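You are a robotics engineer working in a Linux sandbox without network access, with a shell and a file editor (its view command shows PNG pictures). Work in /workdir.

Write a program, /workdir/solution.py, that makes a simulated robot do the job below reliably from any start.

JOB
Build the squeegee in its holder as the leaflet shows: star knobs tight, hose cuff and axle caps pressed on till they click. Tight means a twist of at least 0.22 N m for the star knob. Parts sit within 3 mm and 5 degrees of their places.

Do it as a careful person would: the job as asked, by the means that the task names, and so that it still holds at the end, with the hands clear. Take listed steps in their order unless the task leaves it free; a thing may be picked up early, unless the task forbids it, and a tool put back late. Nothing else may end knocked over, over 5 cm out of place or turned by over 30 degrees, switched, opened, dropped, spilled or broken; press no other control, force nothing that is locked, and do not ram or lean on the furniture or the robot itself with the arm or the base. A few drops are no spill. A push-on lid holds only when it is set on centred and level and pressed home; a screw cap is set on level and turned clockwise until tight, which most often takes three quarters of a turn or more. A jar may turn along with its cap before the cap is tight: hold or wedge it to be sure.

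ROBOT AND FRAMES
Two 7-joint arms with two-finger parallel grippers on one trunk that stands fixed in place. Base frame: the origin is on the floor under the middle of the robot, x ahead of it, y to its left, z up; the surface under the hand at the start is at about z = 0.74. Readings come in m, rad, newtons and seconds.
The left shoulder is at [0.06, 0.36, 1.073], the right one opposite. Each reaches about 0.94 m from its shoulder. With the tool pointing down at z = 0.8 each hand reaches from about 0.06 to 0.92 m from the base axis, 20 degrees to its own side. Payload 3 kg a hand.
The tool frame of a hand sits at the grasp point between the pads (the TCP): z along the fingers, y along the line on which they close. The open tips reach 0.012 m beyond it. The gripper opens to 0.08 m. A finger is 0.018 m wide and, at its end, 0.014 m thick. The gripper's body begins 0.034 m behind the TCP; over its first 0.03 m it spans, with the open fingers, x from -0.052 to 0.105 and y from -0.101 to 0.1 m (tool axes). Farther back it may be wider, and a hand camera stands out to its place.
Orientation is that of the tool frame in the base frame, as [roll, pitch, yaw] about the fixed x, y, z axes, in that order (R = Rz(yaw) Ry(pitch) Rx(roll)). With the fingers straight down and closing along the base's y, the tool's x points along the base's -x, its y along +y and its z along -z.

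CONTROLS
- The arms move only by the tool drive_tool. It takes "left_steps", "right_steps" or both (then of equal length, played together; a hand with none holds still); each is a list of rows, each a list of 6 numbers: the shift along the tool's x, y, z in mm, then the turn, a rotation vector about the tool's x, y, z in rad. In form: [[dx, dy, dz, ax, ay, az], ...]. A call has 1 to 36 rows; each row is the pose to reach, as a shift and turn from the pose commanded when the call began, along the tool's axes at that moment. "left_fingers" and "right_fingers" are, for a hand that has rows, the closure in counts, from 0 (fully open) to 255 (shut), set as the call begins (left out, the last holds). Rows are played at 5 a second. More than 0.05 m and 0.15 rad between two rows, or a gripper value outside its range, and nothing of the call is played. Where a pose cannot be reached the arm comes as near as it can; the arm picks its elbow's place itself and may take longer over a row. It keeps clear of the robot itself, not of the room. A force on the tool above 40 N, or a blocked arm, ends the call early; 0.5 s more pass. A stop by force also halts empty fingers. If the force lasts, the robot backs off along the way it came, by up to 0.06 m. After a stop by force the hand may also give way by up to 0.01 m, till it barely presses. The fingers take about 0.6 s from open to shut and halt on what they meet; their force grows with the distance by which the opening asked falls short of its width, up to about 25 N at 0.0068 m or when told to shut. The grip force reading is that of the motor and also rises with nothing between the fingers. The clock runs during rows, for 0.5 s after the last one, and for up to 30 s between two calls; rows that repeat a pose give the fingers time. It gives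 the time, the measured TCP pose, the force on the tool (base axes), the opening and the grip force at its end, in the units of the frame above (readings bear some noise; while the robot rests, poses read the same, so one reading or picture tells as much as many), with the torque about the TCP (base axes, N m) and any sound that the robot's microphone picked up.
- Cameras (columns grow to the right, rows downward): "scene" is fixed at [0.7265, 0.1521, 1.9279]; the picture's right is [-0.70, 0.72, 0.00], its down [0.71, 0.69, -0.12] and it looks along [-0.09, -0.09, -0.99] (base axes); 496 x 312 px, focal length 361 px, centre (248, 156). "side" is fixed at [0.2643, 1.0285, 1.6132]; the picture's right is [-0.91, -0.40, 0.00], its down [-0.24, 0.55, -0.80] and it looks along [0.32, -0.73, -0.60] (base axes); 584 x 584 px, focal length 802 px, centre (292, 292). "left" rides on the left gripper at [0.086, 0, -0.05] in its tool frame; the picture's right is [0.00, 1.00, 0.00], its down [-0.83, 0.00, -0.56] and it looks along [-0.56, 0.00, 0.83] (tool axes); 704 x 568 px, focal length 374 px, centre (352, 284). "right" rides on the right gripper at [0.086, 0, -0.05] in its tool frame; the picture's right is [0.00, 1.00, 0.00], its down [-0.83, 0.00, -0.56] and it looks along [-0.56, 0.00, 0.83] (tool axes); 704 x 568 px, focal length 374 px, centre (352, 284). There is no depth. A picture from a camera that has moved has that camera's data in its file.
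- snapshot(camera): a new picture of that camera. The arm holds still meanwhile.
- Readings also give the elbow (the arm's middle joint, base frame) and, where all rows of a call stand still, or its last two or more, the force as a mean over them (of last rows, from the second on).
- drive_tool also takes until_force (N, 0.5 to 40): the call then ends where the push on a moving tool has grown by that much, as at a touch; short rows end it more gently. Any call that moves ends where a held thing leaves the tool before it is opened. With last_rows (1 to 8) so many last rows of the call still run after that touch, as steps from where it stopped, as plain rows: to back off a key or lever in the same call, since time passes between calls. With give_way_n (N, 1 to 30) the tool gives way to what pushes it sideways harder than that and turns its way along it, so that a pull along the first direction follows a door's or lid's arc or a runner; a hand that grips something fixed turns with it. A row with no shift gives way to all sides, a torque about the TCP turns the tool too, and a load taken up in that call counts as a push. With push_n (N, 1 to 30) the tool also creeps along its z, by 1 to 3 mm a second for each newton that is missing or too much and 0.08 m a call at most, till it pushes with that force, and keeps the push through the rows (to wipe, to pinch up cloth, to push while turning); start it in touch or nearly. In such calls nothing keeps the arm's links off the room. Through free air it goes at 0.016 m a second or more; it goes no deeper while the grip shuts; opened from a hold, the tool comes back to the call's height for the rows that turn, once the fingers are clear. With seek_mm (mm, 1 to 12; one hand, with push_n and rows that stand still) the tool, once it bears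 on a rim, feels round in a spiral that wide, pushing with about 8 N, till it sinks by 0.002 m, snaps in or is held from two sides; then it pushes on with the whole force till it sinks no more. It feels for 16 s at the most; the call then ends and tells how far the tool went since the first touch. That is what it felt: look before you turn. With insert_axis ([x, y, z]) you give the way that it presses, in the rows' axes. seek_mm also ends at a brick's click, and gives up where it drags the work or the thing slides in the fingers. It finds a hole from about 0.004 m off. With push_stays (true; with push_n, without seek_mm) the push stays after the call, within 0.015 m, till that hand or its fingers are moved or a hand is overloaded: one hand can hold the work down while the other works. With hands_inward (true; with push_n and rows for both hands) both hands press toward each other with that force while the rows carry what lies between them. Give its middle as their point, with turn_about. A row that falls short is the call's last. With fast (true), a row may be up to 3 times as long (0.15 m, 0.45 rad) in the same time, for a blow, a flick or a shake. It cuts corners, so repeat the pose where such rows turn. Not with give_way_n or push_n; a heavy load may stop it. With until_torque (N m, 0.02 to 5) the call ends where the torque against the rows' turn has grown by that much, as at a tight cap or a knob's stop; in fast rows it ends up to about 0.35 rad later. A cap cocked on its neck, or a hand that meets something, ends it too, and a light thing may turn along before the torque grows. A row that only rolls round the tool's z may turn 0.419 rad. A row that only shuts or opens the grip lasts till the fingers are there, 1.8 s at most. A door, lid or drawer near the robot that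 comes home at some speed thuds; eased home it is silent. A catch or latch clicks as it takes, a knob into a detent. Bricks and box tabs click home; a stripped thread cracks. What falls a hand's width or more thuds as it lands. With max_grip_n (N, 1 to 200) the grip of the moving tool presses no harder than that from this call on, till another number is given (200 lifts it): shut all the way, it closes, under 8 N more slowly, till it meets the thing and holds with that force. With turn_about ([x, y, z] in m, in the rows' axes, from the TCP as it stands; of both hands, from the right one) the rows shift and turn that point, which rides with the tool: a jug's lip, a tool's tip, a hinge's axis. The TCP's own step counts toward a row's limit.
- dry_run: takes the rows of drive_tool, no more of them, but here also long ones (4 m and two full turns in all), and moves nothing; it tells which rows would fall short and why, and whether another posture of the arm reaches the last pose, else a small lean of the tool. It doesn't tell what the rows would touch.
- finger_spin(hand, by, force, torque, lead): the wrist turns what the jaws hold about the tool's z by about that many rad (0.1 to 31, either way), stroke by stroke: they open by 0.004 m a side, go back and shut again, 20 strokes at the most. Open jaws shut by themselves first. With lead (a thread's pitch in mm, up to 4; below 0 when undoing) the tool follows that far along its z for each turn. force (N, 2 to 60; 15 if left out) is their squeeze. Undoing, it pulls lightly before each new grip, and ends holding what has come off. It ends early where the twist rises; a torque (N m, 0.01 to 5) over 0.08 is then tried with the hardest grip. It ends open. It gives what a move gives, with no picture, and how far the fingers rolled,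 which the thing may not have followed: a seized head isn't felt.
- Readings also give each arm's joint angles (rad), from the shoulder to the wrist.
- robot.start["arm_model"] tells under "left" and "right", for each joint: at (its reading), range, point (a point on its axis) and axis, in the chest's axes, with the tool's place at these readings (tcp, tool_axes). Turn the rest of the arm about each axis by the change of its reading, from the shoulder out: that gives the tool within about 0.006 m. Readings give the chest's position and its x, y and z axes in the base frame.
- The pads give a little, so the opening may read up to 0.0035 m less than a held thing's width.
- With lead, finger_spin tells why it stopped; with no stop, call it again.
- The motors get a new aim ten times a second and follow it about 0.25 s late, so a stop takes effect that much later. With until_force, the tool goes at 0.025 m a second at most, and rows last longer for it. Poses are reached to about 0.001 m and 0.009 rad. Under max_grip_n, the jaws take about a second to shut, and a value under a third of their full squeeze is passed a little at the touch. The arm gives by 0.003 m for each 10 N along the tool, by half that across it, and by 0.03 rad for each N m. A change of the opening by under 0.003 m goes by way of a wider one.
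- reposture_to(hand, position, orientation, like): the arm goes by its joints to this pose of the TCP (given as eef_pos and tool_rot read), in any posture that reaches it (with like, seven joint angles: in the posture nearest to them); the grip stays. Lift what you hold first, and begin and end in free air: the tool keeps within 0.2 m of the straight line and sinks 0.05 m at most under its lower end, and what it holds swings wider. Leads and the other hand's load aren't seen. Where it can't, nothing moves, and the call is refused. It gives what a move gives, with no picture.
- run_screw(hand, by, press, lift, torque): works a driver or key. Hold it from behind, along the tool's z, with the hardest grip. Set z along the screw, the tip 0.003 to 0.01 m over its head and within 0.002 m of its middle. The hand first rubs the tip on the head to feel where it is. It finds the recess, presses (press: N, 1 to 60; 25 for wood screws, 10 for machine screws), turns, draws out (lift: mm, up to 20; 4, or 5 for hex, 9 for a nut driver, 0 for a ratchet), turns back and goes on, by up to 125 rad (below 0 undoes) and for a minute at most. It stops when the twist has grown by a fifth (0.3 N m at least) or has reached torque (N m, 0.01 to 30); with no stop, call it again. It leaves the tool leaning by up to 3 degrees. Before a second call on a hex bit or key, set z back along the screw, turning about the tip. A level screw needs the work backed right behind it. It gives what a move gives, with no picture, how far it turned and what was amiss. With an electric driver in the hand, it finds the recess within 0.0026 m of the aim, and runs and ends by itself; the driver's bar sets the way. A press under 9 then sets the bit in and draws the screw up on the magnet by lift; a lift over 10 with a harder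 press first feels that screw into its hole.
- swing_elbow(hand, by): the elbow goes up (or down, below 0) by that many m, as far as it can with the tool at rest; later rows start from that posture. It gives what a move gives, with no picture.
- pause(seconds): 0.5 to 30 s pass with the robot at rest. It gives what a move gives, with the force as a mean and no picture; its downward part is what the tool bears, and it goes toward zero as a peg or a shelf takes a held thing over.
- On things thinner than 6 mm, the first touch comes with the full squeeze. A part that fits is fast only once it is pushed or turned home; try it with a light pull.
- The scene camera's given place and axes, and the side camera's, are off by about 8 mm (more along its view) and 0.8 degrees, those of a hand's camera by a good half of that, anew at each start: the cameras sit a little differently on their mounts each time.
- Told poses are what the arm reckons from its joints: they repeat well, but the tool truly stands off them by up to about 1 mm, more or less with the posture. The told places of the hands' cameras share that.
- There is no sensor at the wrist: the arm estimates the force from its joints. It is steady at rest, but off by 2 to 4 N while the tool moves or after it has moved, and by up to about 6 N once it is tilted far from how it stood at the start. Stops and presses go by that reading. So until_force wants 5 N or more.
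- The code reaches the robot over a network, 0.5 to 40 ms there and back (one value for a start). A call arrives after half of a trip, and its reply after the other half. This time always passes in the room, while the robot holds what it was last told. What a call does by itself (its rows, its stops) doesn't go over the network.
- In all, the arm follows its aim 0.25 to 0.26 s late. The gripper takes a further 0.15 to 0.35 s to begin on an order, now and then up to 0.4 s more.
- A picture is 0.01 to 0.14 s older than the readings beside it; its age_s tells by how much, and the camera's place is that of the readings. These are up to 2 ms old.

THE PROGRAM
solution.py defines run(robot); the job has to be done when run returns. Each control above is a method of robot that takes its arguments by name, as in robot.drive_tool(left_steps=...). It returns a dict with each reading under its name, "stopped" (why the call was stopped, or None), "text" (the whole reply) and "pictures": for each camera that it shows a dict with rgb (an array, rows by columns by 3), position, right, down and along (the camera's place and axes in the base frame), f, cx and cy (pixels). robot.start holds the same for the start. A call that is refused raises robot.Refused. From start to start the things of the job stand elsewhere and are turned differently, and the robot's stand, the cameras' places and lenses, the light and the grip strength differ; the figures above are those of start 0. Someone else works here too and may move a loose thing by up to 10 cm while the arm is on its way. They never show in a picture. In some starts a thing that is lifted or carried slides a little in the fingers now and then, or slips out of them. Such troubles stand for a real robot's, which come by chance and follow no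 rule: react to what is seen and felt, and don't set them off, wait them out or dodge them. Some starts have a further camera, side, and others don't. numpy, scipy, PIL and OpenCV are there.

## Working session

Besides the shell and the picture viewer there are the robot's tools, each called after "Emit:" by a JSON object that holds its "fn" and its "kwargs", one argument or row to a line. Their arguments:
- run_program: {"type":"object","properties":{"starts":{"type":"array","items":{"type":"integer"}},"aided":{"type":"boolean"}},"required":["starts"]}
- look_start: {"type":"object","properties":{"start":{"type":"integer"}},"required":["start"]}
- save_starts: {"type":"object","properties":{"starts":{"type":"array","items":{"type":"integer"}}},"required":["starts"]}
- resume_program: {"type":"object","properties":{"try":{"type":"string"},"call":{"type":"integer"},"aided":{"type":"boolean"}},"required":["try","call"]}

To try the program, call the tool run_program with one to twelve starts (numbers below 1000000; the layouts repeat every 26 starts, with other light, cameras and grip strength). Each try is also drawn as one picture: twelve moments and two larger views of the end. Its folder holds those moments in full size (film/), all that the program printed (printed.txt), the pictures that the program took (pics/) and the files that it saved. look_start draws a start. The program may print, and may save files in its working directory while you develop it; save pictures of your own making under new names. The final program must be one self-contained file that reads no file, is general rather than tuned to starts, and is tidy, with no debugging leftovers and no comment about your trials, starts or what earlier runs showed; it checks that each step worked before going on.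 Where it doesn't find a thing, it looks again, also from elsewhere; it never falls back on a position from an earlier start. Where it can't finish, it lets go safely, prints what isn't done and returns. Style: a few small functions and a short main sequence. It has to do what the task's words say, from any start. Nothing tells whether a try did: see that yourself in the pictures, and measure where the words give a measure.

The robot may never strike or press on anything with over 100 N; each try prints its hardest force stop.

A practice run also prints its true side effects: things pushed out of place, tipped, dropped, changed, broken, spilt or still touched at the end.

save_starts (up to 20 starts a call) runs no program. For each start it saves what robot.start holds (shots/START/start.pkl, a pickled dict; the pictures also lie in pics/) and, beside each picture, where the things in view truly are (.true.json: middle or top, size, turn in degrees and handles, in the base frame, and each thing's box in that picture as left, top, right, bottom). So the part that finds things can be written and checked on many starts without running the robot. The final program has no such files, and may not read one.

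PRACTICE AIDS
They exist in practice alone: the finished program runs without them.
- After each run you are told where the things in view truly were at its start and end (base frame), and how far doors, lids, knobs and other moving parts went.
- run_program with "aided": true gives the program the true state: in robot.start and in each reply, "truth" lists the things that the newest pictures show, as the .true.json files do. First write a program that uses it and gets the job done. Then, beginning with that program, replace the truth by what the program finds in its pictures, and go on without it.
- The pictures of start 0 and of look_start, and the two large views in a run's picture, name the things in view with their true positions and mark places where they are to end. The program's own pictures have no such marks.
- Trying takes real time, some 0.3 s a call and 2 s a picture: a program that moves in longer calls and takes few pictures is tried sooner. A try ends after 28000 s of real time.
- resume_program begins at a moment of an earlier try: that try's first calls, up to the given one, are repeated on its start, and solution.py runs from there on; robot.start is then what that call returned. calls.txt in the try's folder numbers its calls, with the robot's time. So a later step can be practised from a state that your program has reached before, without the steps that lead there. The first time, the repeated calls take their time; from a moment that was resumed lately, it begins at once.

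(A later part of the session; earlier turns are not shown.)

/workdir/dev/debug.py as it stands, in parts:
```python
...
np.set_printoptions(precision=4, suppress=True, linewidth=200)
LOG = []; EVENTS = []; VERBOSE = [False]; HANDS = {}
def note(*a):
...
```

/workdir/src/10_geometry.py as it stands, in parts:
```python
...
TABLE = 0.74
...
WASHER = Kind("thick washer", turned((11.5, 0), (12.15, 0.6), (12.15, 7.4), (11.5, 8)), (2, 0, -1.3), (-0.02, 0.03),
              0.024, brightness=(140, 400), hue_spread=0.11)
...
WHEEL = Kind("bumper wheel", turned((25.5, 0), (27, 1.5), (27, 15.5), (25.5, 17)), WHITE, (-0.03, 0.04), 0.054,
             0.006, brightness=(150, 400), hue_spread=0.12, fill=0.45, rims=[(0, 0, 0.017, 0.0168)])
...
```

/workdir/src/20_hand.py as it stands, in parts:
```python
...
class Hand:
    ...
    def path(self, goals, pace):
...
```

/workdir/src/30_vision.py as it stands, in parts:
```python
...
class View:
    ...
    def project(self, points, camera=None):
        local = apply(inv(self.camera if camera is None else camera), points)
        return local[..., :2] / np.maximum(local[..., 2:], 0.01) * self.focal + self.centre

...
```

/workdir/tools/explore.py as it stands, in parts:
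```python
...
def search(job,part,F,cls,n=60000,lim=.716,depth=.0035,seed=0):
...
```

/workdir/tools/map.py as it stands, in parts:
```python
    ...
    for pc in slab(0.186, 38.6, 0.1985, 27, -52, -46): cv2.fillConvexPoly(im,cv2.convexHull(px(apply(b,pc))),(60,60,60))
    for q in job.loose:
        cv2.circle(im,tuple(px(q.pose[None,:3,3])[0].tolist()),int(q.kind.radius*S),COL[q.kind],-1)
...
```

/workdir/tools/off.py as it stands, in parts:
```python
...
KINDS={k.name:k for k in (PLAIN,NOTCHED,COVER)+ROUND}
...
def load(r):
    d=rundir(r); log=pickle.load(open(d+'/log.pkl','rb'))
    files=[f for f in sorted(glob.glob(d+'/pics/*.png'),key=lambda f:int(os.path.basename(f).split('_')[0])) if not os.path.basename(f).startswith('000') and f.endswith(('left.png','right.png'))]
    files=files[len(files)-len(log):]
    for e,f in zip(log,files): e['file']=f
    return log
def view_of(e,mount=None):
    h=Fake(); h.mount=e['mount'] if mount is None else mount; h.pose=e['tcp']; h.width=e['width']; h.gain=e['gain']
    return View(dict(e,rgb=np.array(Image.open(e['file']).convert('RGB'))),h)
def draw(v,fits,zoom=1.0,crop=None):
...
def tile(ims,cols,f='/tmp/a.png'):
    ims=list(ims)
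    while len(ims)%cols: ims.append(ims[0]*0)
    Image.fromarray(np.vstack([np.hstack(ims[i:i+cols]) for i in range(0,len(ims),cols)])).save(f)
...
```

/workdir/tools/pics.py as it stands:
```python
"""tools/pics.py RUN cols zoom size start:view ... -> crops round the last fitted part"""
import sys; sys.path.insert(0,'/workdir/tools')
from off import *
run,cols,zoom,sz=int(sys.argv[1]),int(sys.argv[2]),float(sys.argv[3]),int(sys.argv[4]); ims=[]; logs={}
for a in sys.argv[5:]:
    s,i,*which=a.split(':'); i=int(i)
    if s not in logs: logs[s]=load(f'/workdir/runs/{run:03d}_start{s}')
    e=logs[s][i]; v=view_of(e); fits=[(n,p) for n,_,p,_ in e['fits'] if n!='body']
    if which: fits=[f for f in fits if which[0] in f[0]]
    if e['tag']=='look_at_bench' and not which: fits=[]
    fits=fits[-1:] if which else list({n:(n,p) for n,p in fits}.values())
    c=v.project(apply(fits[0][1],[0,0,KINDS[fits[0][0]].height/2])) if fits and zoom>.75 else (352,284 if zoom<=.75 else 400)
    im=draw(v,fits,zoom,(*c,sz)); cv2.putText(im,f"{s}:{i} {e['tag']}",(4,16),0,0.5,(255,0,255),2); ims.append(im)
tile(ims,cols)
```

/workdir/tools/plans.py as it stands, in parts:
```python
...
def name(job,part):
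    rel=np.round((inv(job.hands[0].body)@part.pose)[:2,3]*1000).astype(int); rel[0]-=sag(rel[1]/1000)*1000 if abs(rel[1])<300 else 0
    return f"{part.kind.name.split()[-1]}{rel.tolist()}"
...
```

```bash
cd /workdir && grep -h "fit body\|move_body\|SIGHT\|HELD squ\|lower>" runs/025_start8/trace.txt | sed -n 1,32p | cut -c1-210; echo; grep -h "fit body\|move_body\|SIGHT\|HELD squ\|lower>" runs/025_start3/trace.txt | head -8 | cut -c1-210; echo;  grep -h "fit body\|move_body\|SIGHT\|HELD squ\|lower>" runs/025_start25/trace.txt | head -8 | cut -c1-210; cat tools/off.py | head -60; python3 tools/map.py 3:cap:63:210 8:seal:107:191 8:cap:88:-177 11:washer:30:212 25:knob:56:-85 14:cap:36:-212
```

```text
[131 c55 v19 267]   fit body sup 0.74 at [0.8061, -0.0535, 0.7935] moved [0.5, -3.5, 0.9, -0.4, 4.2, 9.7]
[133 c57 v19 269] r move_body>trim 2   p [0.8064, -0.0537, 0.8467] miss [0.4, -0.3, 0.3, 2.8, -2.6, -1.9] F [-0.6, 0.7, 1.9] T [-0.02, -0.14, 0.08] w 0.0439 0.1 
[135 c58 v19 271] r move_body>feel 9  {'until_force': 6} p [0.8067, -0.0543, 0.8165] miss [0.5, -0.2, 0.0, -0.6, 4.2, -0.8] F [-1.7, -0.7, 2.6] T [0.08, -0.24, 0.11] w 0.0439 0.2 
[140 c60 v19 279] r move_body>go 16   p [0.7103, -0.0906, 0.8366] miss [0.5, -0.1, -0.3, 0.9, 1.6, 2.1] F [-0.9, 0.5, -8.9] T [0.08, 0.04, -0.01] w 0.0309 36.5 
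[140 c61 v20 282]   fit body sup 0.54 at [0.7103, -0.0901, 0.8124] moved [-0.8, 0.4, -1.5, 8.3, -1.3, -2.9]
[140 c61 v20 282] HELD squeegee body 0.54 [0.1, 0.8, 1.6, 1.8, -8.3, 2.5]
[147 c63 v20 293] r lower>feel 24  {'until_force': 6} p [0.7101, -0.0905, 0.7896] miss [0.3, -0.3, -0.2, 1.9, 1.1, -2.0] F [0.2, -1.0, -8.5] T [0.12, 0.04, 0.19] w 0.0309 36.3 
[154 c67 v21 305] SIGHT [-94.3, -38.1, -26.6, 12.8, 0.7, 54.3]
[217 c97 v24 381] SIGHT [-94.2, -37.9, -26.7, 11.7, -0.4, 54.3]
[223 c99 v25 388]   fit body sup 0.60 at [0.7115, -0.09, 0.7647] moved [0.2, -2.6, -1.2, -1.2, 1.4, 3.4]
[226 c101 v25 390] r move_body>trim 2   p [0.7125, -0.0907, 0.8181] miss [0.7, -0.1, -0.2, 5.1, -2.0, 0.5] F [-1.0, -0.2, 1.1] T [0.01, -0.18, -0.13] w 0.0439 0.0 
[228 c102 v25 391] r move_body>feel 9  {'until_force': 6} p [0.7124, -0.0906, 0.7875] miss [0.8, 0.3, -0.2, 2.6, -2.1, 0.0] F [-2.0, 0.9, 2.8] T [-0.11, -0.35, 0.07] w 0.0439 0.1 
[234 c104 v25 404] r move_body>go 18   p [0.8055, -0.0507, 0.8363] miss [-0.1, -0.1, -0.6, 6.0, 1.5, 3.5] F [-1.9, -0.7, -9.1] T [-0.03, -0.12, -0.04] w 0.0308 35.7 
[234 c105 v26 406]   fit body sup 0.76 at [0.8059, -0.0499, 0.8139] moved [0.8, 0.2, 0.4, -5.4, -10.4, 2.0]
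[234 c105 v26 406] HELD squeegee body 0.76 [-0.4, -0.6, -0.3, 9.8, 5.4, -4.0]
[236 c107 v26 409] r move_body>trim 2   p [0.8056, -0.0507, 0.8332] miss [0.1, 0.5, -0.4, 1.3, 2.0, 0.9] F [-1.2, 0.3, -8.8] T [-0.05, 0.01, 0.04] w 0.0308 36.5 
[238 c108 v26 413] r lower>feel 11  {'until_force': 6} p [0.8051, -0.0509, 0.8287] miss [-0.4, 0.3, 13.7, 3.3, 0.0, 0.5] F [-1.3, 0.1, -7.0] T [-0.04, -0.09, 0.11] w 0.0308 35.8 stopped in row 6 (right hand): t
[238 c109 v26 414] r lower>feel 8  {'until_force': 6} p [0.8051, -0.051, 0.8288] miss [-0.4, 0.2, 13.8, 1.3, 2.0, -0.1] F [-1.3, -1.2, -7.4] T [0.06, 0.06, 0.12] w 0.0308 36.0 stopped in row 2 (right hand): the
[243 c110 v26 424] r lower>seek 2  {'push_n': 10, 'seek_mm': 4} p [0.8053, -0.0543, 0.8147] miss [0.2, -3.3, -14.1, -2.1, -8.8, -3.8] F [0.8, 0.2, -4.7] T [0.06, -0.02, 0.12] w 0.0309 36.0 the right tool went s
[244 c111 v26 425] r lower>feel 2  {'until_force': 6} p [0.8053, -0.0543, 0.8147] miss [0.0, 0.0, -0.3, 0.0, 2.0, 0.4] F [0.6, -0.5, -6.3] T [0.04, 0.08, 0.13] w 0.0309 36.0 
[251 c115 v27 436] SIGHT [-0.3, -1.6, 0.3, 14.6, 0.2, 3.6]
[271 c124 v30 466]   fit body sup 0.54 at [0.8056, -0.0501, 0.7928] moved [-0.0, -0.2, 0.1, -0.0, 0.0, -0.7]
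[302 c139 v34 511]   fit body sup 0.28 at [0.8064, -0.0497, 0.7927] moved [0.8, 0.3, 0.0, -0.0, -0.0, -7.1]
[414 c187 v42 654] r lower>feel 23  {'until_force': 6} p [0.8049, -0.0509, 0.818] miss [-0.1, -0.3, 0.8, -0.9, 2.3, 1.2] F [0.3, -0.7, -0.2] T [0.16, 0.08, 0.18] w 0.0559 35.9 

[124 c52 v16 218]   fit body sup 0.70 at [0.8049, 0.0996, 0.7914] moved [-0.0, 0.1, -0.3, -2.8, -1.2, -0.2]
[126 c54 v16 220] l move_body>trim 2   p [0.8047, 0.1004, 0.8449] miss [-0.3, 0.4, 1.1, 0.7, 1.5, 2.9] F [1.8, -1.9, 1.3] T [0.25, 0.13, -0.05] w 0.0441 0.1 
[128 c55 v16 222] l move_body>feel 9  {'until_force': 6} p [0.8048, 0.1001, 0.8152] miss [-0.1, 0.4, 0.8, 4.8, -0.4, 1.5] F [3.5, -0.8, -1.0] T [0.1, 0.34, 0.04] w 0.0441 0.1 
[133 c57 v16 233] l move_body>go 14   p [0.727, 0.0601, 0.8377] miss [0.2, 0.4, 0.7, -2.0, 0.2, -5.3] F [2.2, -2.1, -10.5] T [0.29, 0.34, 0.07] w 0.0308 33.4 
[133 c58 v17 235]   fit body sup 0.10 at [0.7275, 0.0582, 0.8138] moved [0.3, -1.3, -0.1, -45.6, -2.1, -41.6]
[133 c58 v17 235] HELD squeegee body 0.1 [-0.2, 0.3, 0.1, -2.2, -45.5, 41.7]
[175 c74 v19 309]   fit body sup 0.05 at [0.8048, 0.0983, 0.79] moved [-0.2, -1.2, -1.7, 0.6, -0.1, -12.5]
[185 c79 v20 330]   fit body sup 0.03 at [0.8038, 0.0997, 0.7914] moved [-1.1, 0.1, -0.3, -1.2, 0.1, 2.2]

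[139 c62 v17 251]   fit body sup 0.60 at [0.8048, 0.0007, 0.7928] moved [0.2, 1.4, 0.7, 3.7, 0.3, -0.2]
[142 c64 v17 253] l move_body>trim 2   p [0.8045, 0.0013, 0.8455] miss [-0.2, 0.4, 0.3, 1.6, -1.6, 3.2] F [0.4, 0.1, 0.7] T [-0.01, 0.09, -0.05] w 0.0437 0.0 
[144 c65 v17 255] l move_body>feel 9  {'until_force': 6} p [0.8043, 0.0024, 0.8158] miss [-0.5, 0.7, 0.3, 2.2, -5.5, -2.0] F [0.9, 0.1, 0.2] T [0.04, 0.09, -0.18] w 0.0437 0.1 
[150 c67 v17 266] l move_body>go 16   p [0.7095, 0.0409, 0.8376] miss [0.4, 0.6, 0.8, 2.1, 1.3, -1.7] F [0.3, -0.1, -10.0] T [-0.12, 0.08, 0.11] w 0.0309 41.5 heard: thud, thud, thud, thud
[150 c68 v18 268]   fit body sup 0.17 at [0.7065, 0.0428, 0.8131] moved [-2.7, 3.1, -1.3, 125.1, 23.9, 20.1]
[150 c68 v18 268] HELD squeegee body 0.17 [-0.7, 2.2, 1.2, -14.6, -125.0, -28.0]
[189 c80 v20 339]   fit body sup 0.08 at [0.8044, 0.0013, 0.7931] moved [-0.2, 2.0, 1.0, -0.2, -0.0, 7.1]
[191 c82 v20 341] l move_body>trim 2   p [0.8039, 0.0021, 0.846] miss [-0.2, -0.1, 0.1, 4.3, 3.8, -6.3] F [0.3, 0.4, 0.5] T [-0.15, 0.02, 0.03] w 0.0437 0.1 
"""offline access to the program's code and to the views of a run"""
import glob,pickle,sys,os,json
from PIL import Image
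exec(''.join(open(f).read() for f in sorted(glob.glob('/workdir/src/*.py'))))
np.set_printoptions(precision=4,suppress=True,linewidth=200)
KINDS={k.name:k for k in (PLAIN,NOTCHED,COVER)+ROUND}
def mm(p): return np.round(untwist(p)*1000,1).tolist()
class Fake: pass
def rundir(r):
    r=str(r)
    return r if os.path.isdir(r) and '/' in r else sorted(glob.glob(f'/workdir/runs/{int(r):03d}_*'))[0]
def load(r):
    d=rundir(r); log=pickle.load(open(d+'/log.pkl','rb'))
    files=[f for f in sorted(glob.glob(d+'/pics/*.png'),key=lambda f:int(os.path.basename(f).split('_')[0])) if not os.path.basename(f).startswith('000') and f.endswith(('left.png','right.png'))]
    files=files[len(files)-len(log):]
    for e,f in zip(log,files): e['file']=f
    return log
def view_of(e,mount=None):
    h=Fake(); h.mount=e['mount'] if mount is None else mount; h.pose=e['tcp']; h.width=e['width']; h.gain=e['gain']
    return View(dict(e,rgb=np.array(Image.open(e['file']).convert('RGB'))),h)
def draw(v,fits,zoom=1.0,crop=None):
    im=np.clip(v.rgb,0,255).astype(np.uint8)
    M=np.array([[zoom,0,0],[0,zoom,0]],float); size=(int(704*zoom),int(568*zoom))
    if crop is not None: M[:,2]=crop[2]/2-zoom*np.array(crop[:2]); size=(crop[2],crop[2])
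    im=cv2.warpAffine(im,M,size,flags=cv2.INTER_CUBIC) if zoom>=1 or crop is not None else cv2.resize(im,size,interpolation=cv2.INTER_AREA)
    for name,pose in fits:
        k=KINDS.get(name); p,n=outline(v,k,pose) if k else slot_edges(v,pose); uv=v.project(apply(pose,p)); uv=uv[v.shows(uv)]
        for q in np.round(uv@M[:,:2].T+M[:,2]).astype(int):
            if 0<=q[0]<size[0]-1 and 0<=q[1]<size[1]-1: im[q[1]:q[1]+1+(zoom>=.7),q[0]:q[0]+1+(zoom>=.7)]=(255,0,255) if k else (0,255,0)
    return im
def tile(ims,cols,f='/tmp/a.png'):
    ims=list(ims)
    while len(ims)%cols: ims.append(ims[0]*0)
    Image.fromarray(np.vstack([np.hstack(ims[i:i+cols]) for i in range(0,len(ims),cols)])).save(f)
if __name__=='__main__':
    log=load(sys.argv[1]); cols=int(sys.argv[2]); zoom=float(sys.argv[3]); idx=[]
    for a in sys.argv[4:]: idx+=list(range(*map(int,a.split(':')))) if ':' in a else [int(a)]
    ims=[]
    for i in idx or range(len(log)):
        if i>=len(log): break
        e=log[i]; v=view_of(e); last={}
        for n,_,p,s in e['fits']: last[n]=p
        crop=None
        if zoom>1.5:
            ps=[(n,p) for n,p in last.items() if n!='body']
            crop=(*(v.project(apply(ps[-1][1],[0,0,KINDS[ps[-1][0]].height/2])) if ps else (352,400)),int(os.environ.get('SZ',360)))
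        im=draw(v,last.items(),zoom,crop); cv2.putText(im,f"{i} {e['tag']}",(4,16),0,0.5,(255,0,255),2); ims.append(im)
    tile(ims,cols)Traceback (most recent call last):
  File "/workdir/tools/map.py", line 14, in <module>
    cv2.circle(im,tuple(px(q.pose[None,:3,3])[0].tolist()),int(q.kind.radius*S),COL[q.kind],-1)
                                                                                ~~~^^^^^^^^
KeyError: Kind(name='notched rubber strip', pieces=[array([[ 0.0232, -0.17  ,  0.    ],
       [ 0.026 , -0.17  ,  0.    ],
       [ 0.0224, -0.17  ,  0.001 ],
       [ 0.0268, -0.17  ,  0.001 ],
       [ 0.0224, -0.17  ,  0.04  ],
       [ 0.0268, -0.17  ,  0.04  ],
       [ 0.0179, -0.1511,  0.    ],
       [ 0.0207, -0.1511,  0.    ],
       [ 0.0171, -0.1511,  0.001 ],
       [ 0.0215, -0.1511,  0.001 ],
       [ 0.0171, -0.1511,  0.04  ],
       [ 0.0215, -0.1511,  0.04  ]]), array([[ 0.0179, -0.1511,  0.    ],
       [ 0.0207, -0.1511,  0.    ],
       [ 0.0171, -0.1511,  0.001 ],
       [ 0.0215, -0.1511,  0.001 ],
       [ 0.0171, -0.1511,  0.04  ],
       [ 0.0215, -0.1511,  0.04  ],
       [ 0.0134, -0.1322,  0.    ],
       [ 0.0162, -0.1322,  0.    ],
       [ 0.0126, -0.1322,  0.001 ],
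       [ 0.017 , -0.1322,  0.001 ],
       [ 0.0126, -0.1322,  0.04  ],
       [ 0.017 , -0.1322,  0.04  ]]), array([[ 0.0134, -0.1322,  0.    ],
       [ 0.0162, -0.1322,  0.    ],
       [ 0.0126, -0.1322,  0.001 ],
       [ 0.017 , -0.1322,  0.001 ],
       [ 0.0126, -0.1322,  0.04  ],
       [ 0.017 , -0.1322,  0.04  ],
       [ 0.0094, -0.1133,  0.    ],
       [ 0.0122, -0.1133,  0.    ],
       [ 0.0086, -0.1133,  0.001 ],
       [ 0.013 , -0.1133,  0.001 ],
       [ 0.0086, -0.1133,  0.04  ],
       [ 0.013 , -0.1133,  0.04  ]]), array([[ 0.0094, -0.1133,  0.    ],
       [ 0.0122, -0.1133,  0.    ],
       [ 0.0086, -0.1133,  0.001 ],
       [ 0.013 , -0.1133,  0.001 ],
       [ 0.0086, -0.1133,  0.04  ],
       [ 0.013 , -0.1133,  0.04  ],
       [ 0.0061, -0.0944,  0.    ],
       [ 0.0089, -0.0944,  0.    ],
       [ 0.0053, -0.0944,  0.001 ],
       [ 0.0097, -0.0944,  0.001 ],
       [ 0.0053, -0.0944,  0.04  ],
       [ 0.0097, -0.0944,  0.04  ]]), array([[ 0.0061, -0.0944,  0.    ],
       [ 0.0089, -0.0944,  0.    ],
       [ 0.0053, -0.0944,  0.001 ],
       [ 0.0097, -0.0944,  0.001 ],
       [ 0.0053, -0.0944,  0.04  ],
       [ 0.0097, -0.0944,  0.04  ],
       [ 0.0034, -0.0756,  0.    ],
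       [ 0.0062, -0.0756,  0.    ],
       [ 0.0026, -0.0756,  0.001 ],
       [ 0.007 , -0.0756,  0.001 ],
       [ 0.0026, -0.0756,  0.04  ],
       [ 0.007 , -0.0756,  0.04  ]]), array([[ 0.0034, -0.0756,  0.    ],
       [ 0.0062, -0.0756,  0.    ],
       [ 0.0026, -0.0756,  0.001 ],
       [ 0.007 , -0.0756,  0.001 ],
       [ 0.0026, -0.0756,  0.04  ],
       [ 0.007 , -0.0756,  0.04  ],
       [ 0.0013, -0.0567,  0.    ],
       [ 0.0041, -0.0567,  0.    ],
       [ 0.0005, -0.0567,  0.001 ],
       [ 0.0049, -0.0567,  0.001 ],
       [ 0.0005, -0.0567,  0.04  ],
       [ 0.0049, -0.0567,  0.04  ]]), array([[ 0.0013, -0.0567,  0.    ],
       [ 0.0041, -0.0567,  0.    ],
       [ 0.0005, -0.0567,  0.001 ],
       [ 0.0049, -0.0567,  0.001 ],
       [ 0.0005, -0.0567,  0.04  ],
       [ 0.0049, -0.0567,  0.04  ],
       [-0.0002, -0.0378,  0.    ],
       [ 0.0026, -0.0378,  0.    ],
       [-0.001 , -0.0378,  0.001 ],
       [ 0.0034, -0.0378,  0.001 ],
       [-0.001 , -0.0378,  0.04  ],
       [ 0.0034, -0.0378,  0.04  ]]), array([[-0.0002, -0.0378,  0.    ],
       [ 0.0026, -0.0378,  0.    ],
       [-0.001 , -0.0378,  0.001 ],
       [ 0.0034, -0.0378,  0.001 ],
       [-0.001 , -0.0378,  0.04  ],
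       [ 0.0034, -0.0378,  0.04  ],
       [-0.0011, -0.0189,  0.    ],
       [ 0.0017, -0.0189,  0.    ],
       [-0.0019, -0.0189,  0.001 ],
       [ 0.0025, -0.0189,  0.001 ],
       [-0.0019, -0.0189,  0.04  ],
       [ 0.0025, -0.0189,  0.04  ]]), array([[-0.0011, -0.0189,  0.    ],
       [ 0.0017, -0.0189,  0.    ],
       [-0.0019, -0.0189,  0.001 ],
       [ 0.0025, -0.0189,  0.001 ],
       [-0.0019, -0.0189,  0.04  ],
       [ 0.0025, -0.0189,  0.04  ],
       [-0.0014,  0.    ,  0.    ],
       [ 0.0014,  0.    ,  0.    ],
       [-0.0022,  0.    ,  0.001 ],
       [ 0.0022,  0.    ,  0.001 ],
       [-0.0022,  0.    ,  0.04  ],
       [ 0.0022,  0.    ,  0.04  ]]), array([[-0.0014,  0.    ,  0.    ],
       [ 0.0014,  0.    ,  0.    ],
       [-0.0022,  0.    ,  0.001 ],
       [ 0.0022,  0.    ,  0.001 ],
       [-0.0022,  0.    ,  0.04  ],
       [ 0.0022,  0.    ,  0.04  ],
       [-0.0011,  0.0189,  0.    ],
       [ 0.0017,  0.0189,  0.    ],
       [-0.0019,  0.0189,  0.001 ],
       [ 0.0025,  0.0189,  0.001 ],
       [-0.0019,  0.0189,  0.04  ],
       [ 0.0025,  0.0189,  0.04  ]]), array([[-0.0011,  0.0189,  0.    ],
       [ 0.0017,  0.0189,  0.    ],
       [-0.0019,  0.0189,  0.001 ],
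       [ 0.0025,  0.0189,  0.001 ],
       [-0.0019,  0.0189,  0.04  ],
       [ 0.0025,  0.0189,  0.04  ],
       [-0.0002,  0.0378,  0.    ],
       [ 0.0026,  0.0378,  0.    ],
       [-0.001 ,  0.0378,  0.001 ],
       [ 0.0034,  0.0378,  0.001 ],
       [-0.001 ,  0.0378,  0.04  ],
       [ 0.0034,  0.0378,  0.04  ]]), array([[-0.0002,  0.0378,  0.    ],
       [ 0.0026,  0.0378,  0.    ],
       [-0.001 ,  0.0378,  0.001 ],
       [ 0.0034,  0.0378,  0.001 ],
       [-0.001 ,  0.0378,  0.04  ],
       [ 0.0034,  0.0378,  0.04  ],
       [ 0.0013,  0.0567,  0.    ],
       [ 0.0041,  0.0567,  0.    ],
       [ 0.0005,  0.0567,  0.001 ],
       [ 0.0049,  0.0567,  0.001 ],
       [ 0.0005,  0.0567,  0.04  ],
       [ 0.0049,  0.0567,  0.04  ]]), array([[0.0013, 0.0567, 0.    ],
       [0.0041, 0.0567, 0.    ],
       [0.0005, 0.0567, 0.001 ],
       [0.0049, 0.0567, 0.001 ],
       [0.0005, 0.0567, 0.04  ],
       [0.0049, 0.0567, 0.04  ],
       [0.0034, 0.0756, 0.    ],
       [0.0062, 0.0756, 0.    ],
       [0.0026, 0.0756, 0.001 ],
       [0.007 , 0.0756, 0.001 ],
       [0.0026, 0.0756, 0.04  ],
       [0.007 , 0.0756, 0.04  ]]), array([[0.0034, 0.0756, 0.    ],
       [0.0062, 0.0756, 0.    ],
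       [0.0026, 0.0756, 0.001 ],
       [0.007 , 0.0756, 0.001 ],
       [0.0026, 0.0756, 0.04  ],
       [0.007 , 0.0756, 0.04  ],
       [0.0061, 0.0944, 0.    ],
       [0.0089, 0.0944, 0.    ],
       [0.0053, 0.0944, 0.001 ],
       [0.0097, 0.0944, 0.001 ],
       [0.0053, 0.0944, 0.04  ],
       [0.0097, 0.0944, 0.04  ]]), array([[0.0061, 0.0944, 0.    ],
       [0.0089, 0.0944, 0.    ],
       [0.0053, 0.0944, 0.001 ],
       [0.0097, 0.0944, 0.001 ],
       [0.0053, 0.0944, 0.04  ],
       [0.0097, 0.0944, 0.04  ],
       [0.0094, 0.1133, 0.    ],
       [0.0122, 0.1133, 0.    ],
       [0.0086, 0.1133, 0.001 ],
       [0.013 , 0.1133, 0.001 ],
       [0.0086, 0.1133, 0.04  ],
       [0.013 , 0.1133, 0.04  ]]), array([[0.0094, 0.1133, 0.    ],
       [0.0122, 0.1133, 0.    ],
       [0.0086, 0.1133, 0.001 ],
       [0.013 , 0.1133, 0.001 ],
       [0.0086, 0.1133, 0.04  ],
       [0.013 , 0.1133, 0.04  ],
       [0.0134, 0.1322, 0.    ],
       [0.0162, 0.1322, 0.    ],
       [0.0126, 0.1322, 0.001 ],
       [0.017 , 0.1322, 0.001 ],
       [0.0126, 0.1322, 0.04  ],
       [0.017 , 0.1322, 0.04  ]]), array([[0.0134, 0.1322, 0.    ],
       [0.0162, 0.1322, 0.    ],
       [0.0126, 0.1322, 0.001 ],
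       [0.017 , 0.1322, 0.001 ],
       [0.0126, 0.1322, 0.04  ],
       [0.017 , 0.1322, 0.04  ],
       [0.0179, 0.1511, 0.    ],
       [0.0207, 0.1511, 0.    ],
       [0.0171, 0.1511, 0.001 ],
       [0.0215, 0.1511, 0.001 ],
       [0.0171, 0.1511, 0.04  ],
       [0.0215, 0.1511, 0.04  ]]), array([[0.0179, 0.1511, 0.    ],
       [0.0207, 0.1511, 0.    ],
       [0.0171, 0.1511, 0.001 ],
       [0.0215, 0.1511, 0.001 ],
       [0.0171, 0.1511, 0.04  ],
       [0.0215, 0.1511, 0.04  ],
       [0.0232, 0.17  , 0.    ],
       [0.026 , 0.17  , 0.    ],
       [0.0224, 0.17  , 0.001 ],
       [0.0268, 0.17  , 0.001 ],
       [0.0224, 0.17  , 0.04  ],
       [0.0268, 0.17  , 0.04  ]]), array([[ 0.0198, -0.17  ,  0.04  ],
       [ 0.0294, -0.17  ,  0.04  ],
       [ 0.0198, -0.17  ,  0.0482],
       [ 0.0294, -0.17  ,  0.0482],
       [ 0.0206, -0.17  ,  0.049 ],
       [ 0.0286, -0.17  ,  0.049 ],
       [ 0.0145, -0.1511,  0.04  ],
       [ 0.0241, -0.1511,  0.04  ],
       [ 0.0145, -0.1511,  0.0482],
       [ 0.0241, -0.1511,  0.0482],
       [ 0.0153, -0.1511,  0.049 ],
       [ 0.0233, -0.1511,  0.049 ]]), array([[ 0.0145, -0.1511,  0.04  ],
       [ 0.0241, -0.1511,  0.04  ],
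       [ 0.0145, -0.1511,  0.0482],
       [ 0.0241, -0.1511,  0.0482],
       [ 0.0153, -0.1511,  0.049 ],
       [ 0.0233, -0.1511,  0.049 ],
       [ 0.01  , -0.1322,  0.04  ],
       [ 0.0196, -0.1322,  0.04  ],
       [ 0.01  , -0.1322,  0.0482],
       [ 0.0196, -0.1322,  0.0482],
       [ 0.0108, -0.1322,  0.049 ],
       [ 0.0188, -0.1322,  0.049 ]]), array([[ 0.01  , -0.1322,  0.04  ],
       [ 0.0196, -0.1322,  0.04  ],
       [ 0.01  , -0.1322,  0.0482],
       [ 0.0196, -0.1322,  0.0482],
       [ 0.0108, -0.1322,  0.049 ],
       [ 0.0188, -0.1322,  0.049 ],
       [ 0.006 , -0.1133,  0.04  ],
       [ 0.0156, -0.1133,  0.04  ],
       [ 0.006 , -0.1133,  0.0482],
       [ 0.0156, -0.1133,  0.0482],
       [ 0.0068, -0.1133,  0.049 ],
       [ 0.0148, -0.1133,  0.049 ]]), array([[ 0.006 , -0.1133,  0.04  ],
       [ 0.0156, -0.1133,  0.04  ],
       [ 0.006 , -0.1133,  0.0482],
       [ 0.0156, -0.1133,  0.0482],
       [ 0.0068, -0.1133,  0.049 ],
       [ 0.0148, -0.1133,  0.049 ],
       [ 0.0027, -0.0944,  0.04  ],
       [ 0.0123, -0.0944,  0.04  ],
       [ 0.0027, -0.0944,  0.0482],
       [ 0.0123, -0.0944,  0.0482],
       [ 0.0035, -0.0944,  0.049 ],
       [ 0.0115, -0.0944,  0.049 ]]), array([[ 0.0027, -0.0944,  0.04  ],
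       [ 0.0123, -0.0944,  0.04  ],
       [ 0.0027, -0.0944,  0.0482],
       [ 0.0123, -0.0944,  0.0482],
       [ 0.0035, -0.0944,  0.049 ],
       [ 0.0115, -0.0944,  0.049 ],
       [-0.    , -0.0756,  0.04  ],
       [ 0.0096, -0.0756,  0.04  ],
       [-0.    , -0.0756,  0.0482],
       [ 0.0096, -0.0756,  0.0482],
       [ 0.0008, -0.0756,  0.049 ],
       [ 0.0088, -0.0756,  0.049 ]]), array([[-0.    , -0.0756,  0.04  ],
       [ 0.0096, -0.0756,  0.04  ],
       [-0.    , -0.0756,  0.0482],
       [ 0.0096, -0.0756,  0.0482],
       [ 0.0008, -0.0756,  0.049 ],
       [ 0.0088, -0.0756,  0.049 ],
       [-0.0021, -0.0567,  0.04  ],
       [ 0.0075, -0.0567,  0.04  ],
       [-0.0021, -0.0567,  0.0482],
       [ 0.0075, -0.0567,  0.0482],
       [-0.0013, -0.0567,  0.049 ],
       [ 0.0067, -0.0567,  0.049 ]]), array([[-0.0021, -0.0567,  0.04  ],
       [ 0.0075, -0.0567,  0.04  ],
       [-0.0021, -0.0567,  0.0482],
       [ 0.0075, -0.0567,  0.0482],
       [-0.0013, -0.0567,  0.049 ],
       [ 0.0067, -0.0567,  0.049 ],
       [-0.0036, -0.0378,  0.04  ],
       [ 0.006 , -0.0378,  0.04  ],
       [-0.0036, -0.0378,  0.0482],
       [ 0.006 , -0.0378,  0.0482],
       [-0.0028, -0.0378,  0.049 ],
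       [ 0.0052, -0.0378,  0.049 ]]), array([[-0.0036, -0.0378,  0.04  ],
       [ 0.006 , -0.0378,  0.04  ],
       [-0.0036, -0.0378,  0.0482],
       [ 0.006 , -0.0378,  0.0482],
       [-0.0028, -0.0378,  0.049 ],
       [ 0.0052, -0.0378,  0.049 ],
       [-0.0045, -0.0189,  0.04  ],
       [ 0.0051, -0.0189,  0.04  ],
       [-0.0045, -0.0189,  0.0482],
       [ 0.0051, -0.0189,  0.0482],
       [-0.0037, -0.0189,  0.049 ],
       [ 0.0043, -0.0189,  0.049 ]]), array([[-0.0045, -0.0189,  0.04  ],
       [ 0.0051, -0.0189,  0.04  ],
       [-0.0045, -0.0189,  0.0482],
       [ 0.0051, -0.0189,  0.0482],
       [-0.0037, -0.0189,  0.049 ],
       [ 0.0043, -0.0189,  0.049 ],
       [-0.0048,  0.    ,  0.04  ],
       [ 0.0048,  0.    ,  0.04  ],
       [-0.0048,  0.    ,  0.0482],
       [ 0.0048,  0.    ,  0.0482],
       [-0.004 ,  0.    ,  0.049 ],
       [ 0.004 ,  0.    ,  0.049 ]]), array([[-0.0048,  0.    ,  0.04  ],
       [ 0.0048,  0.    ,  0.04  ],
       [-0.0048,  0.    ,  0.0482],
       [ 0.0048,  0.    ,  0.0482],
       [-0.004 ,  0.    ,  0.049 ],
       [ 0.004 ,  0.    ,  0.049 ],
       [-0.0045,  0.0189,  0.04  ],
       [ 0.0051,  0.0189,  0.04  ],
       [-0.0045,  0.0189,  0.0482],
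       [ 0.0051,  0.0189,  0.0482],
       [-0.0037,  0.0189,  0.049 ],
       [ 0.0043,  0.0189,  0.049 ]]), array([[-0.0045,  0.0189,  0.04  ],
       [ 0.0051,  0.0189,  0.04  ],
       [-0.0045,  0.0189,  0.0482],
       [ 0.0051,  0.0189,  0.0482],
       [-0.0037,  0.0189,  0.049 ],
       [ 0.0043,  0.0189,  0.049 ],
       [-0.0036,  0.0378,  0.04  ],
       [ 0.006 ,  0.0378,  0.04  ],
       [-0.0036,  0.0378,  0.0482],
       [ 0.006 ,  0.0378,  0.0482],
       [-0.0028,  0.0378,  0.049 ],
       [ 0.0052,  0.0378,  0.049 ]]), array([[-0.0036,  0.0378,  0.04  ],
       [ 0.006 ,  0.0378,  0.04  ],
       [-0.0036,  0.0378,  0.0482],
       [ 0.006 ,  0.0378,  0.0482],
       [-0.0028,  0.0378,  0.049 ],
       [ 0.0052,  0.0378,  0.049 ],
       [-0.0021,  0.0567,  0.04  ],
       [ 0.0075,  0.0567,  0.04  ],
       [-0.0021,  0.0567,  0.0482],
       [ 0.0075,  0.0567,  0.0482],
       [-0.0013,  0.0567,  0.049 ],
       [ 0.0067,  0.0567,  0.049 ]]), array([[-0.0021,  0.0567,  0.04  ],
       [ 0.0075,  0.0567,  0.04  ],
       [-0.0021,  0.0567,  0.0482],
       [ 0.0075,  0.0567,  0.0482],
       [-0.0013,  0.0567,  0.049 ],
       [ 0.0067,  0.0567,  0.049 ],
       [-0.    ,  0.0756,  0.04  ],
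       [ 0.0096,  0.0756,  0.04  ],
       [-0.    ,  0.0756,  0.0482],
       [ 0.0096,  0.0756,  0.0482],
       [ 0.0008,  0.0756,  0.049 ],
       [ 0.0088,  0.0756,  0.049 ]]), array([[-0.    ,  0.0756,  0.04  ],
       [ 0.0096,  0.0756,  0.04  ],
       [-0.    ,  0.0756,  0.0482],
       [ 0.0096,  0.0756,  0.0482],
       [ 0.0008,  0.0756,  0.049 ],
       [ 0.0088,  0.0756,  0.049 ],
       [ 0.0027,  0.0944,  0.04  ],
       [ 0.0123,  0.0944,  0.04  ],
       [ 0.0027,  0.0944,  0.0482],
       [ 0.0123,  0.0944,  0.0482],
       [ 0.0035,  0.0944,  0.049 ],
       [ 0.0115,  0.0944,  0.049 ]]), array([[0.0027, 0.0944, 0.04  ],
       [0.0123, 0.0944, 0.04  ],
       [0.0027, 0.0944, 0.0482],
       [0.0123, 0.0944, 0.0482],
       [0.0035, 0.0944, 0.049 ],
       [0.0115, 0.0944, 0.049 ],
       [0.006 , 0.1133, 0.04  ],
       [0.0156, 0.1133, 0.04  ],
       [0.006 , 0.1133, 0.0482],
       [0.0156, 0.1133, 0.0482],
       [0.0068, 0.1133, 0.049 ],
       [0.0148, 0.1133, 0.049 ]]), array([[0.006 , 0.1133, 0.04  ],
       [0.0156, 0.1133, 0.04  ],
       [0.006 , 0.1133, 0.0482],
       [0.0156, 0.1133, 0.0482],
       [0.0068, 0.1133, 0.049 ],
       [0.0148, 0.1133, 0.049 ],
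       [0.01  , 0.1322, 0.04  ],
       [0.0196, 0.1322, 0.04  ],
       [0.01  , 0.1322, 0.0482],
       [0.0196, 0.1322, 0.0482],
       [0.0108, 0.1322, 0.049 ],
       [0.0188, 0.1322, 0.049 ]]), array([[0.01  , 0.1322, 0.04  ],
       [0.0196, 0.1322, 0.04  ],
       [0.01  , 0.1322, 0.0482],
       [0.0196, 0.1322, 0.0482],
       [0.0108, 0.1322, 0.049 ],
       [0.0188, 0.1322, 0.049 ],
       [0.0145, 0.1511, 0.04  ],
       [0.0241, 0.1511, 0.04  ],
       [0.0145, 0.1511, 0.0482],
       [0.0241, 0.1511, 0.0482],
       [0.0153, 0.1511, 0.049 ],
       [0.0233, 0.1511, 0.049 ]]), array([[0.0145, 0.1511, 0.04  ],
       [0.0241, 0.1511, 0.04  ],
       [0.0145, 0.1511, 0.0482],
       [0.0241, 0.1511, 0.0482],
       [0.0153, 0.1511, 0.049 ],
       [0.0233, 0.1511, 0.049 ],
       [0.0198, 0.17  , 0.04  ],
       [0.0294, 0.17  , 0.04  ],
       [0.0198, 0.17  , 0.0482],
       [0.0294, 0.17  , 0.0482],
       [0.0206, 0.17  , 0.049 ],
       [0.0286, 0.17  , 0.049 ]])], contrast=(0, 1, -1), hue=(0.41, -0.87), grip_width=0.0096, grip_height=0.002, brightness=(25, 400), hue_spread=0.3, fill=0.6, rims=[], wall=0.0, squeeze=200)
```

View /tmp/a.png

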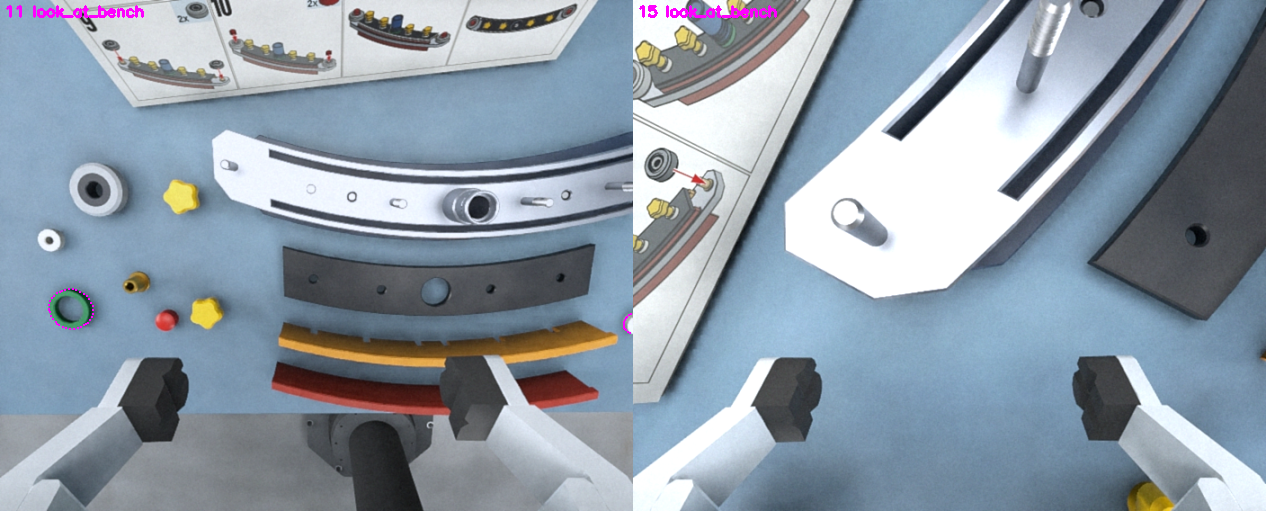

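```bash
cd /workdir && sed -i 's/^KINDS=/Kind.__repr__=lambda s:s.name\nKINDS=/' tools/off.py && sed -i 's/^LOG = \[\]/Kind.__repr__ = lambda s: s.name\nLOG = []/' dev/debug.py && sed -i 's/    for q in job.loose:/    for q in [q for q in job.loose if q.kind in ROUND]:/' tools/map.py && python3 tools/map.py 3:cap:63:210 8:seal:107:191 8:cap:88:-177 11:washer:30:212 25:knob:56:-85 14:cap:36:-212 2>&1 | tail -3 | cut -c1-200; cp /tmp/a.png /tmp/b.png; python3 tools/pics.py 25 3 0.6 420 25:17 25:18 3:16 3:17 8:19 8:20 2>&1 | tail -3 | cut -c1-200
```

```text
(no output)
```

View /tmp/a.png

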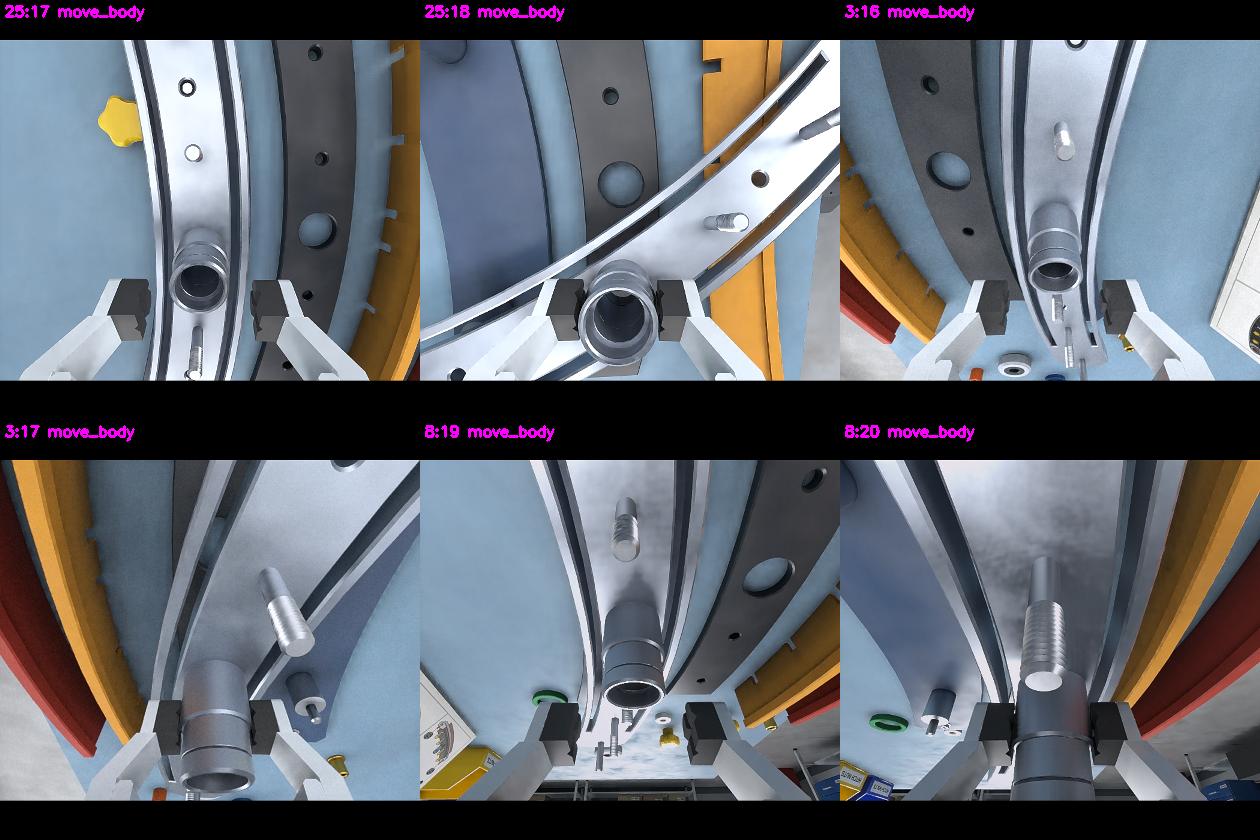

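View /tmp/b.png

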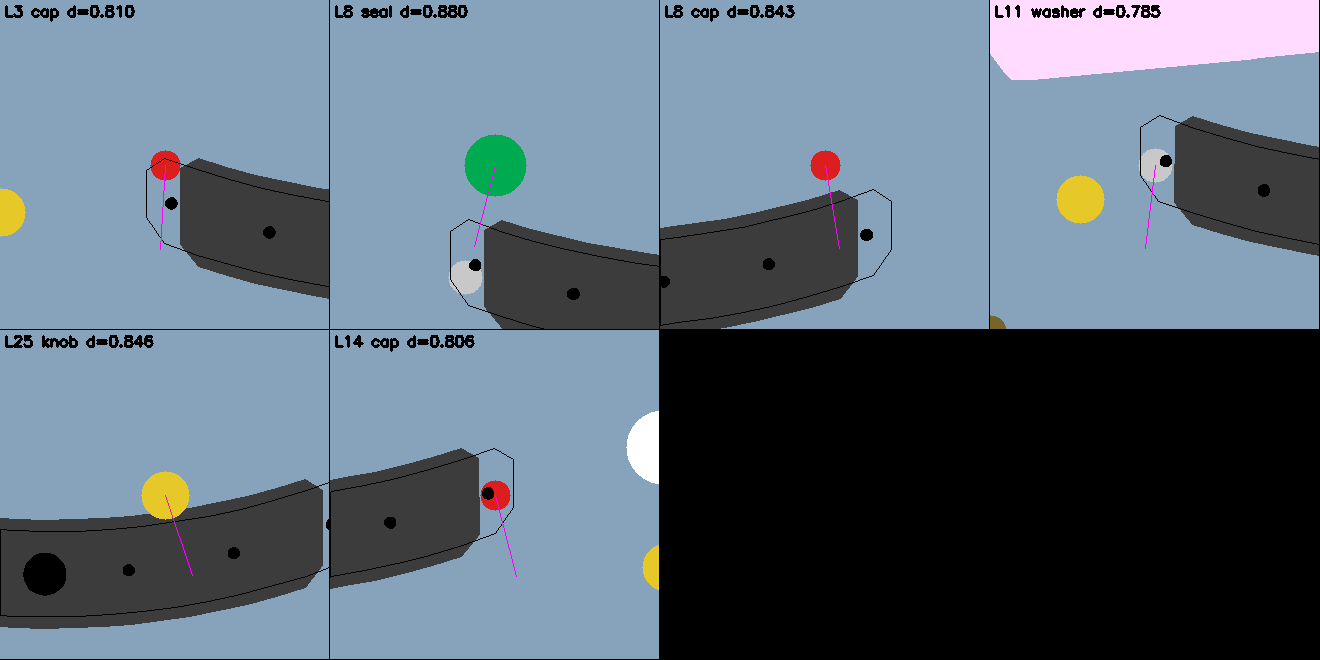

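```bash
cd /workdir && cat > tools/drops.py <<'EOF'
import sys,re; sys.path.insert(0,'/workdir/tools')
from off import *
ims=[]
for s in sys.argv[1:]:
    d=f'/workdir/runs/025_start{s}'; log=load(d)
    for l in open(d+'/trace.txt'):
        m=re.search(r' v(\d+) \d+\] DROPPED (.*) \[(.*)\]',l)
        if not m: continue
        i=int(m[1])+1; k=KINDS[m[2]]; xy=np.array(m[3].split(),float); v=view_of(log[i])
        if k in (WASHER,WHEEL): continue
        c=v.project(np.r_[xy,TABLE+.01]); im=draw(v,[],0.62,(*c,180)); cv2.putText(im,f"{s}:{i} {k.name.split()[-1]}",(4,14),0,0.45,(255,0,255),1); ims.append(im)
tile(ims,8)
EOF
python3 tools/drops.py 5 10 15 21 2>&1 | tail -3 | cut -c1-200
```

```text
(no output)
```

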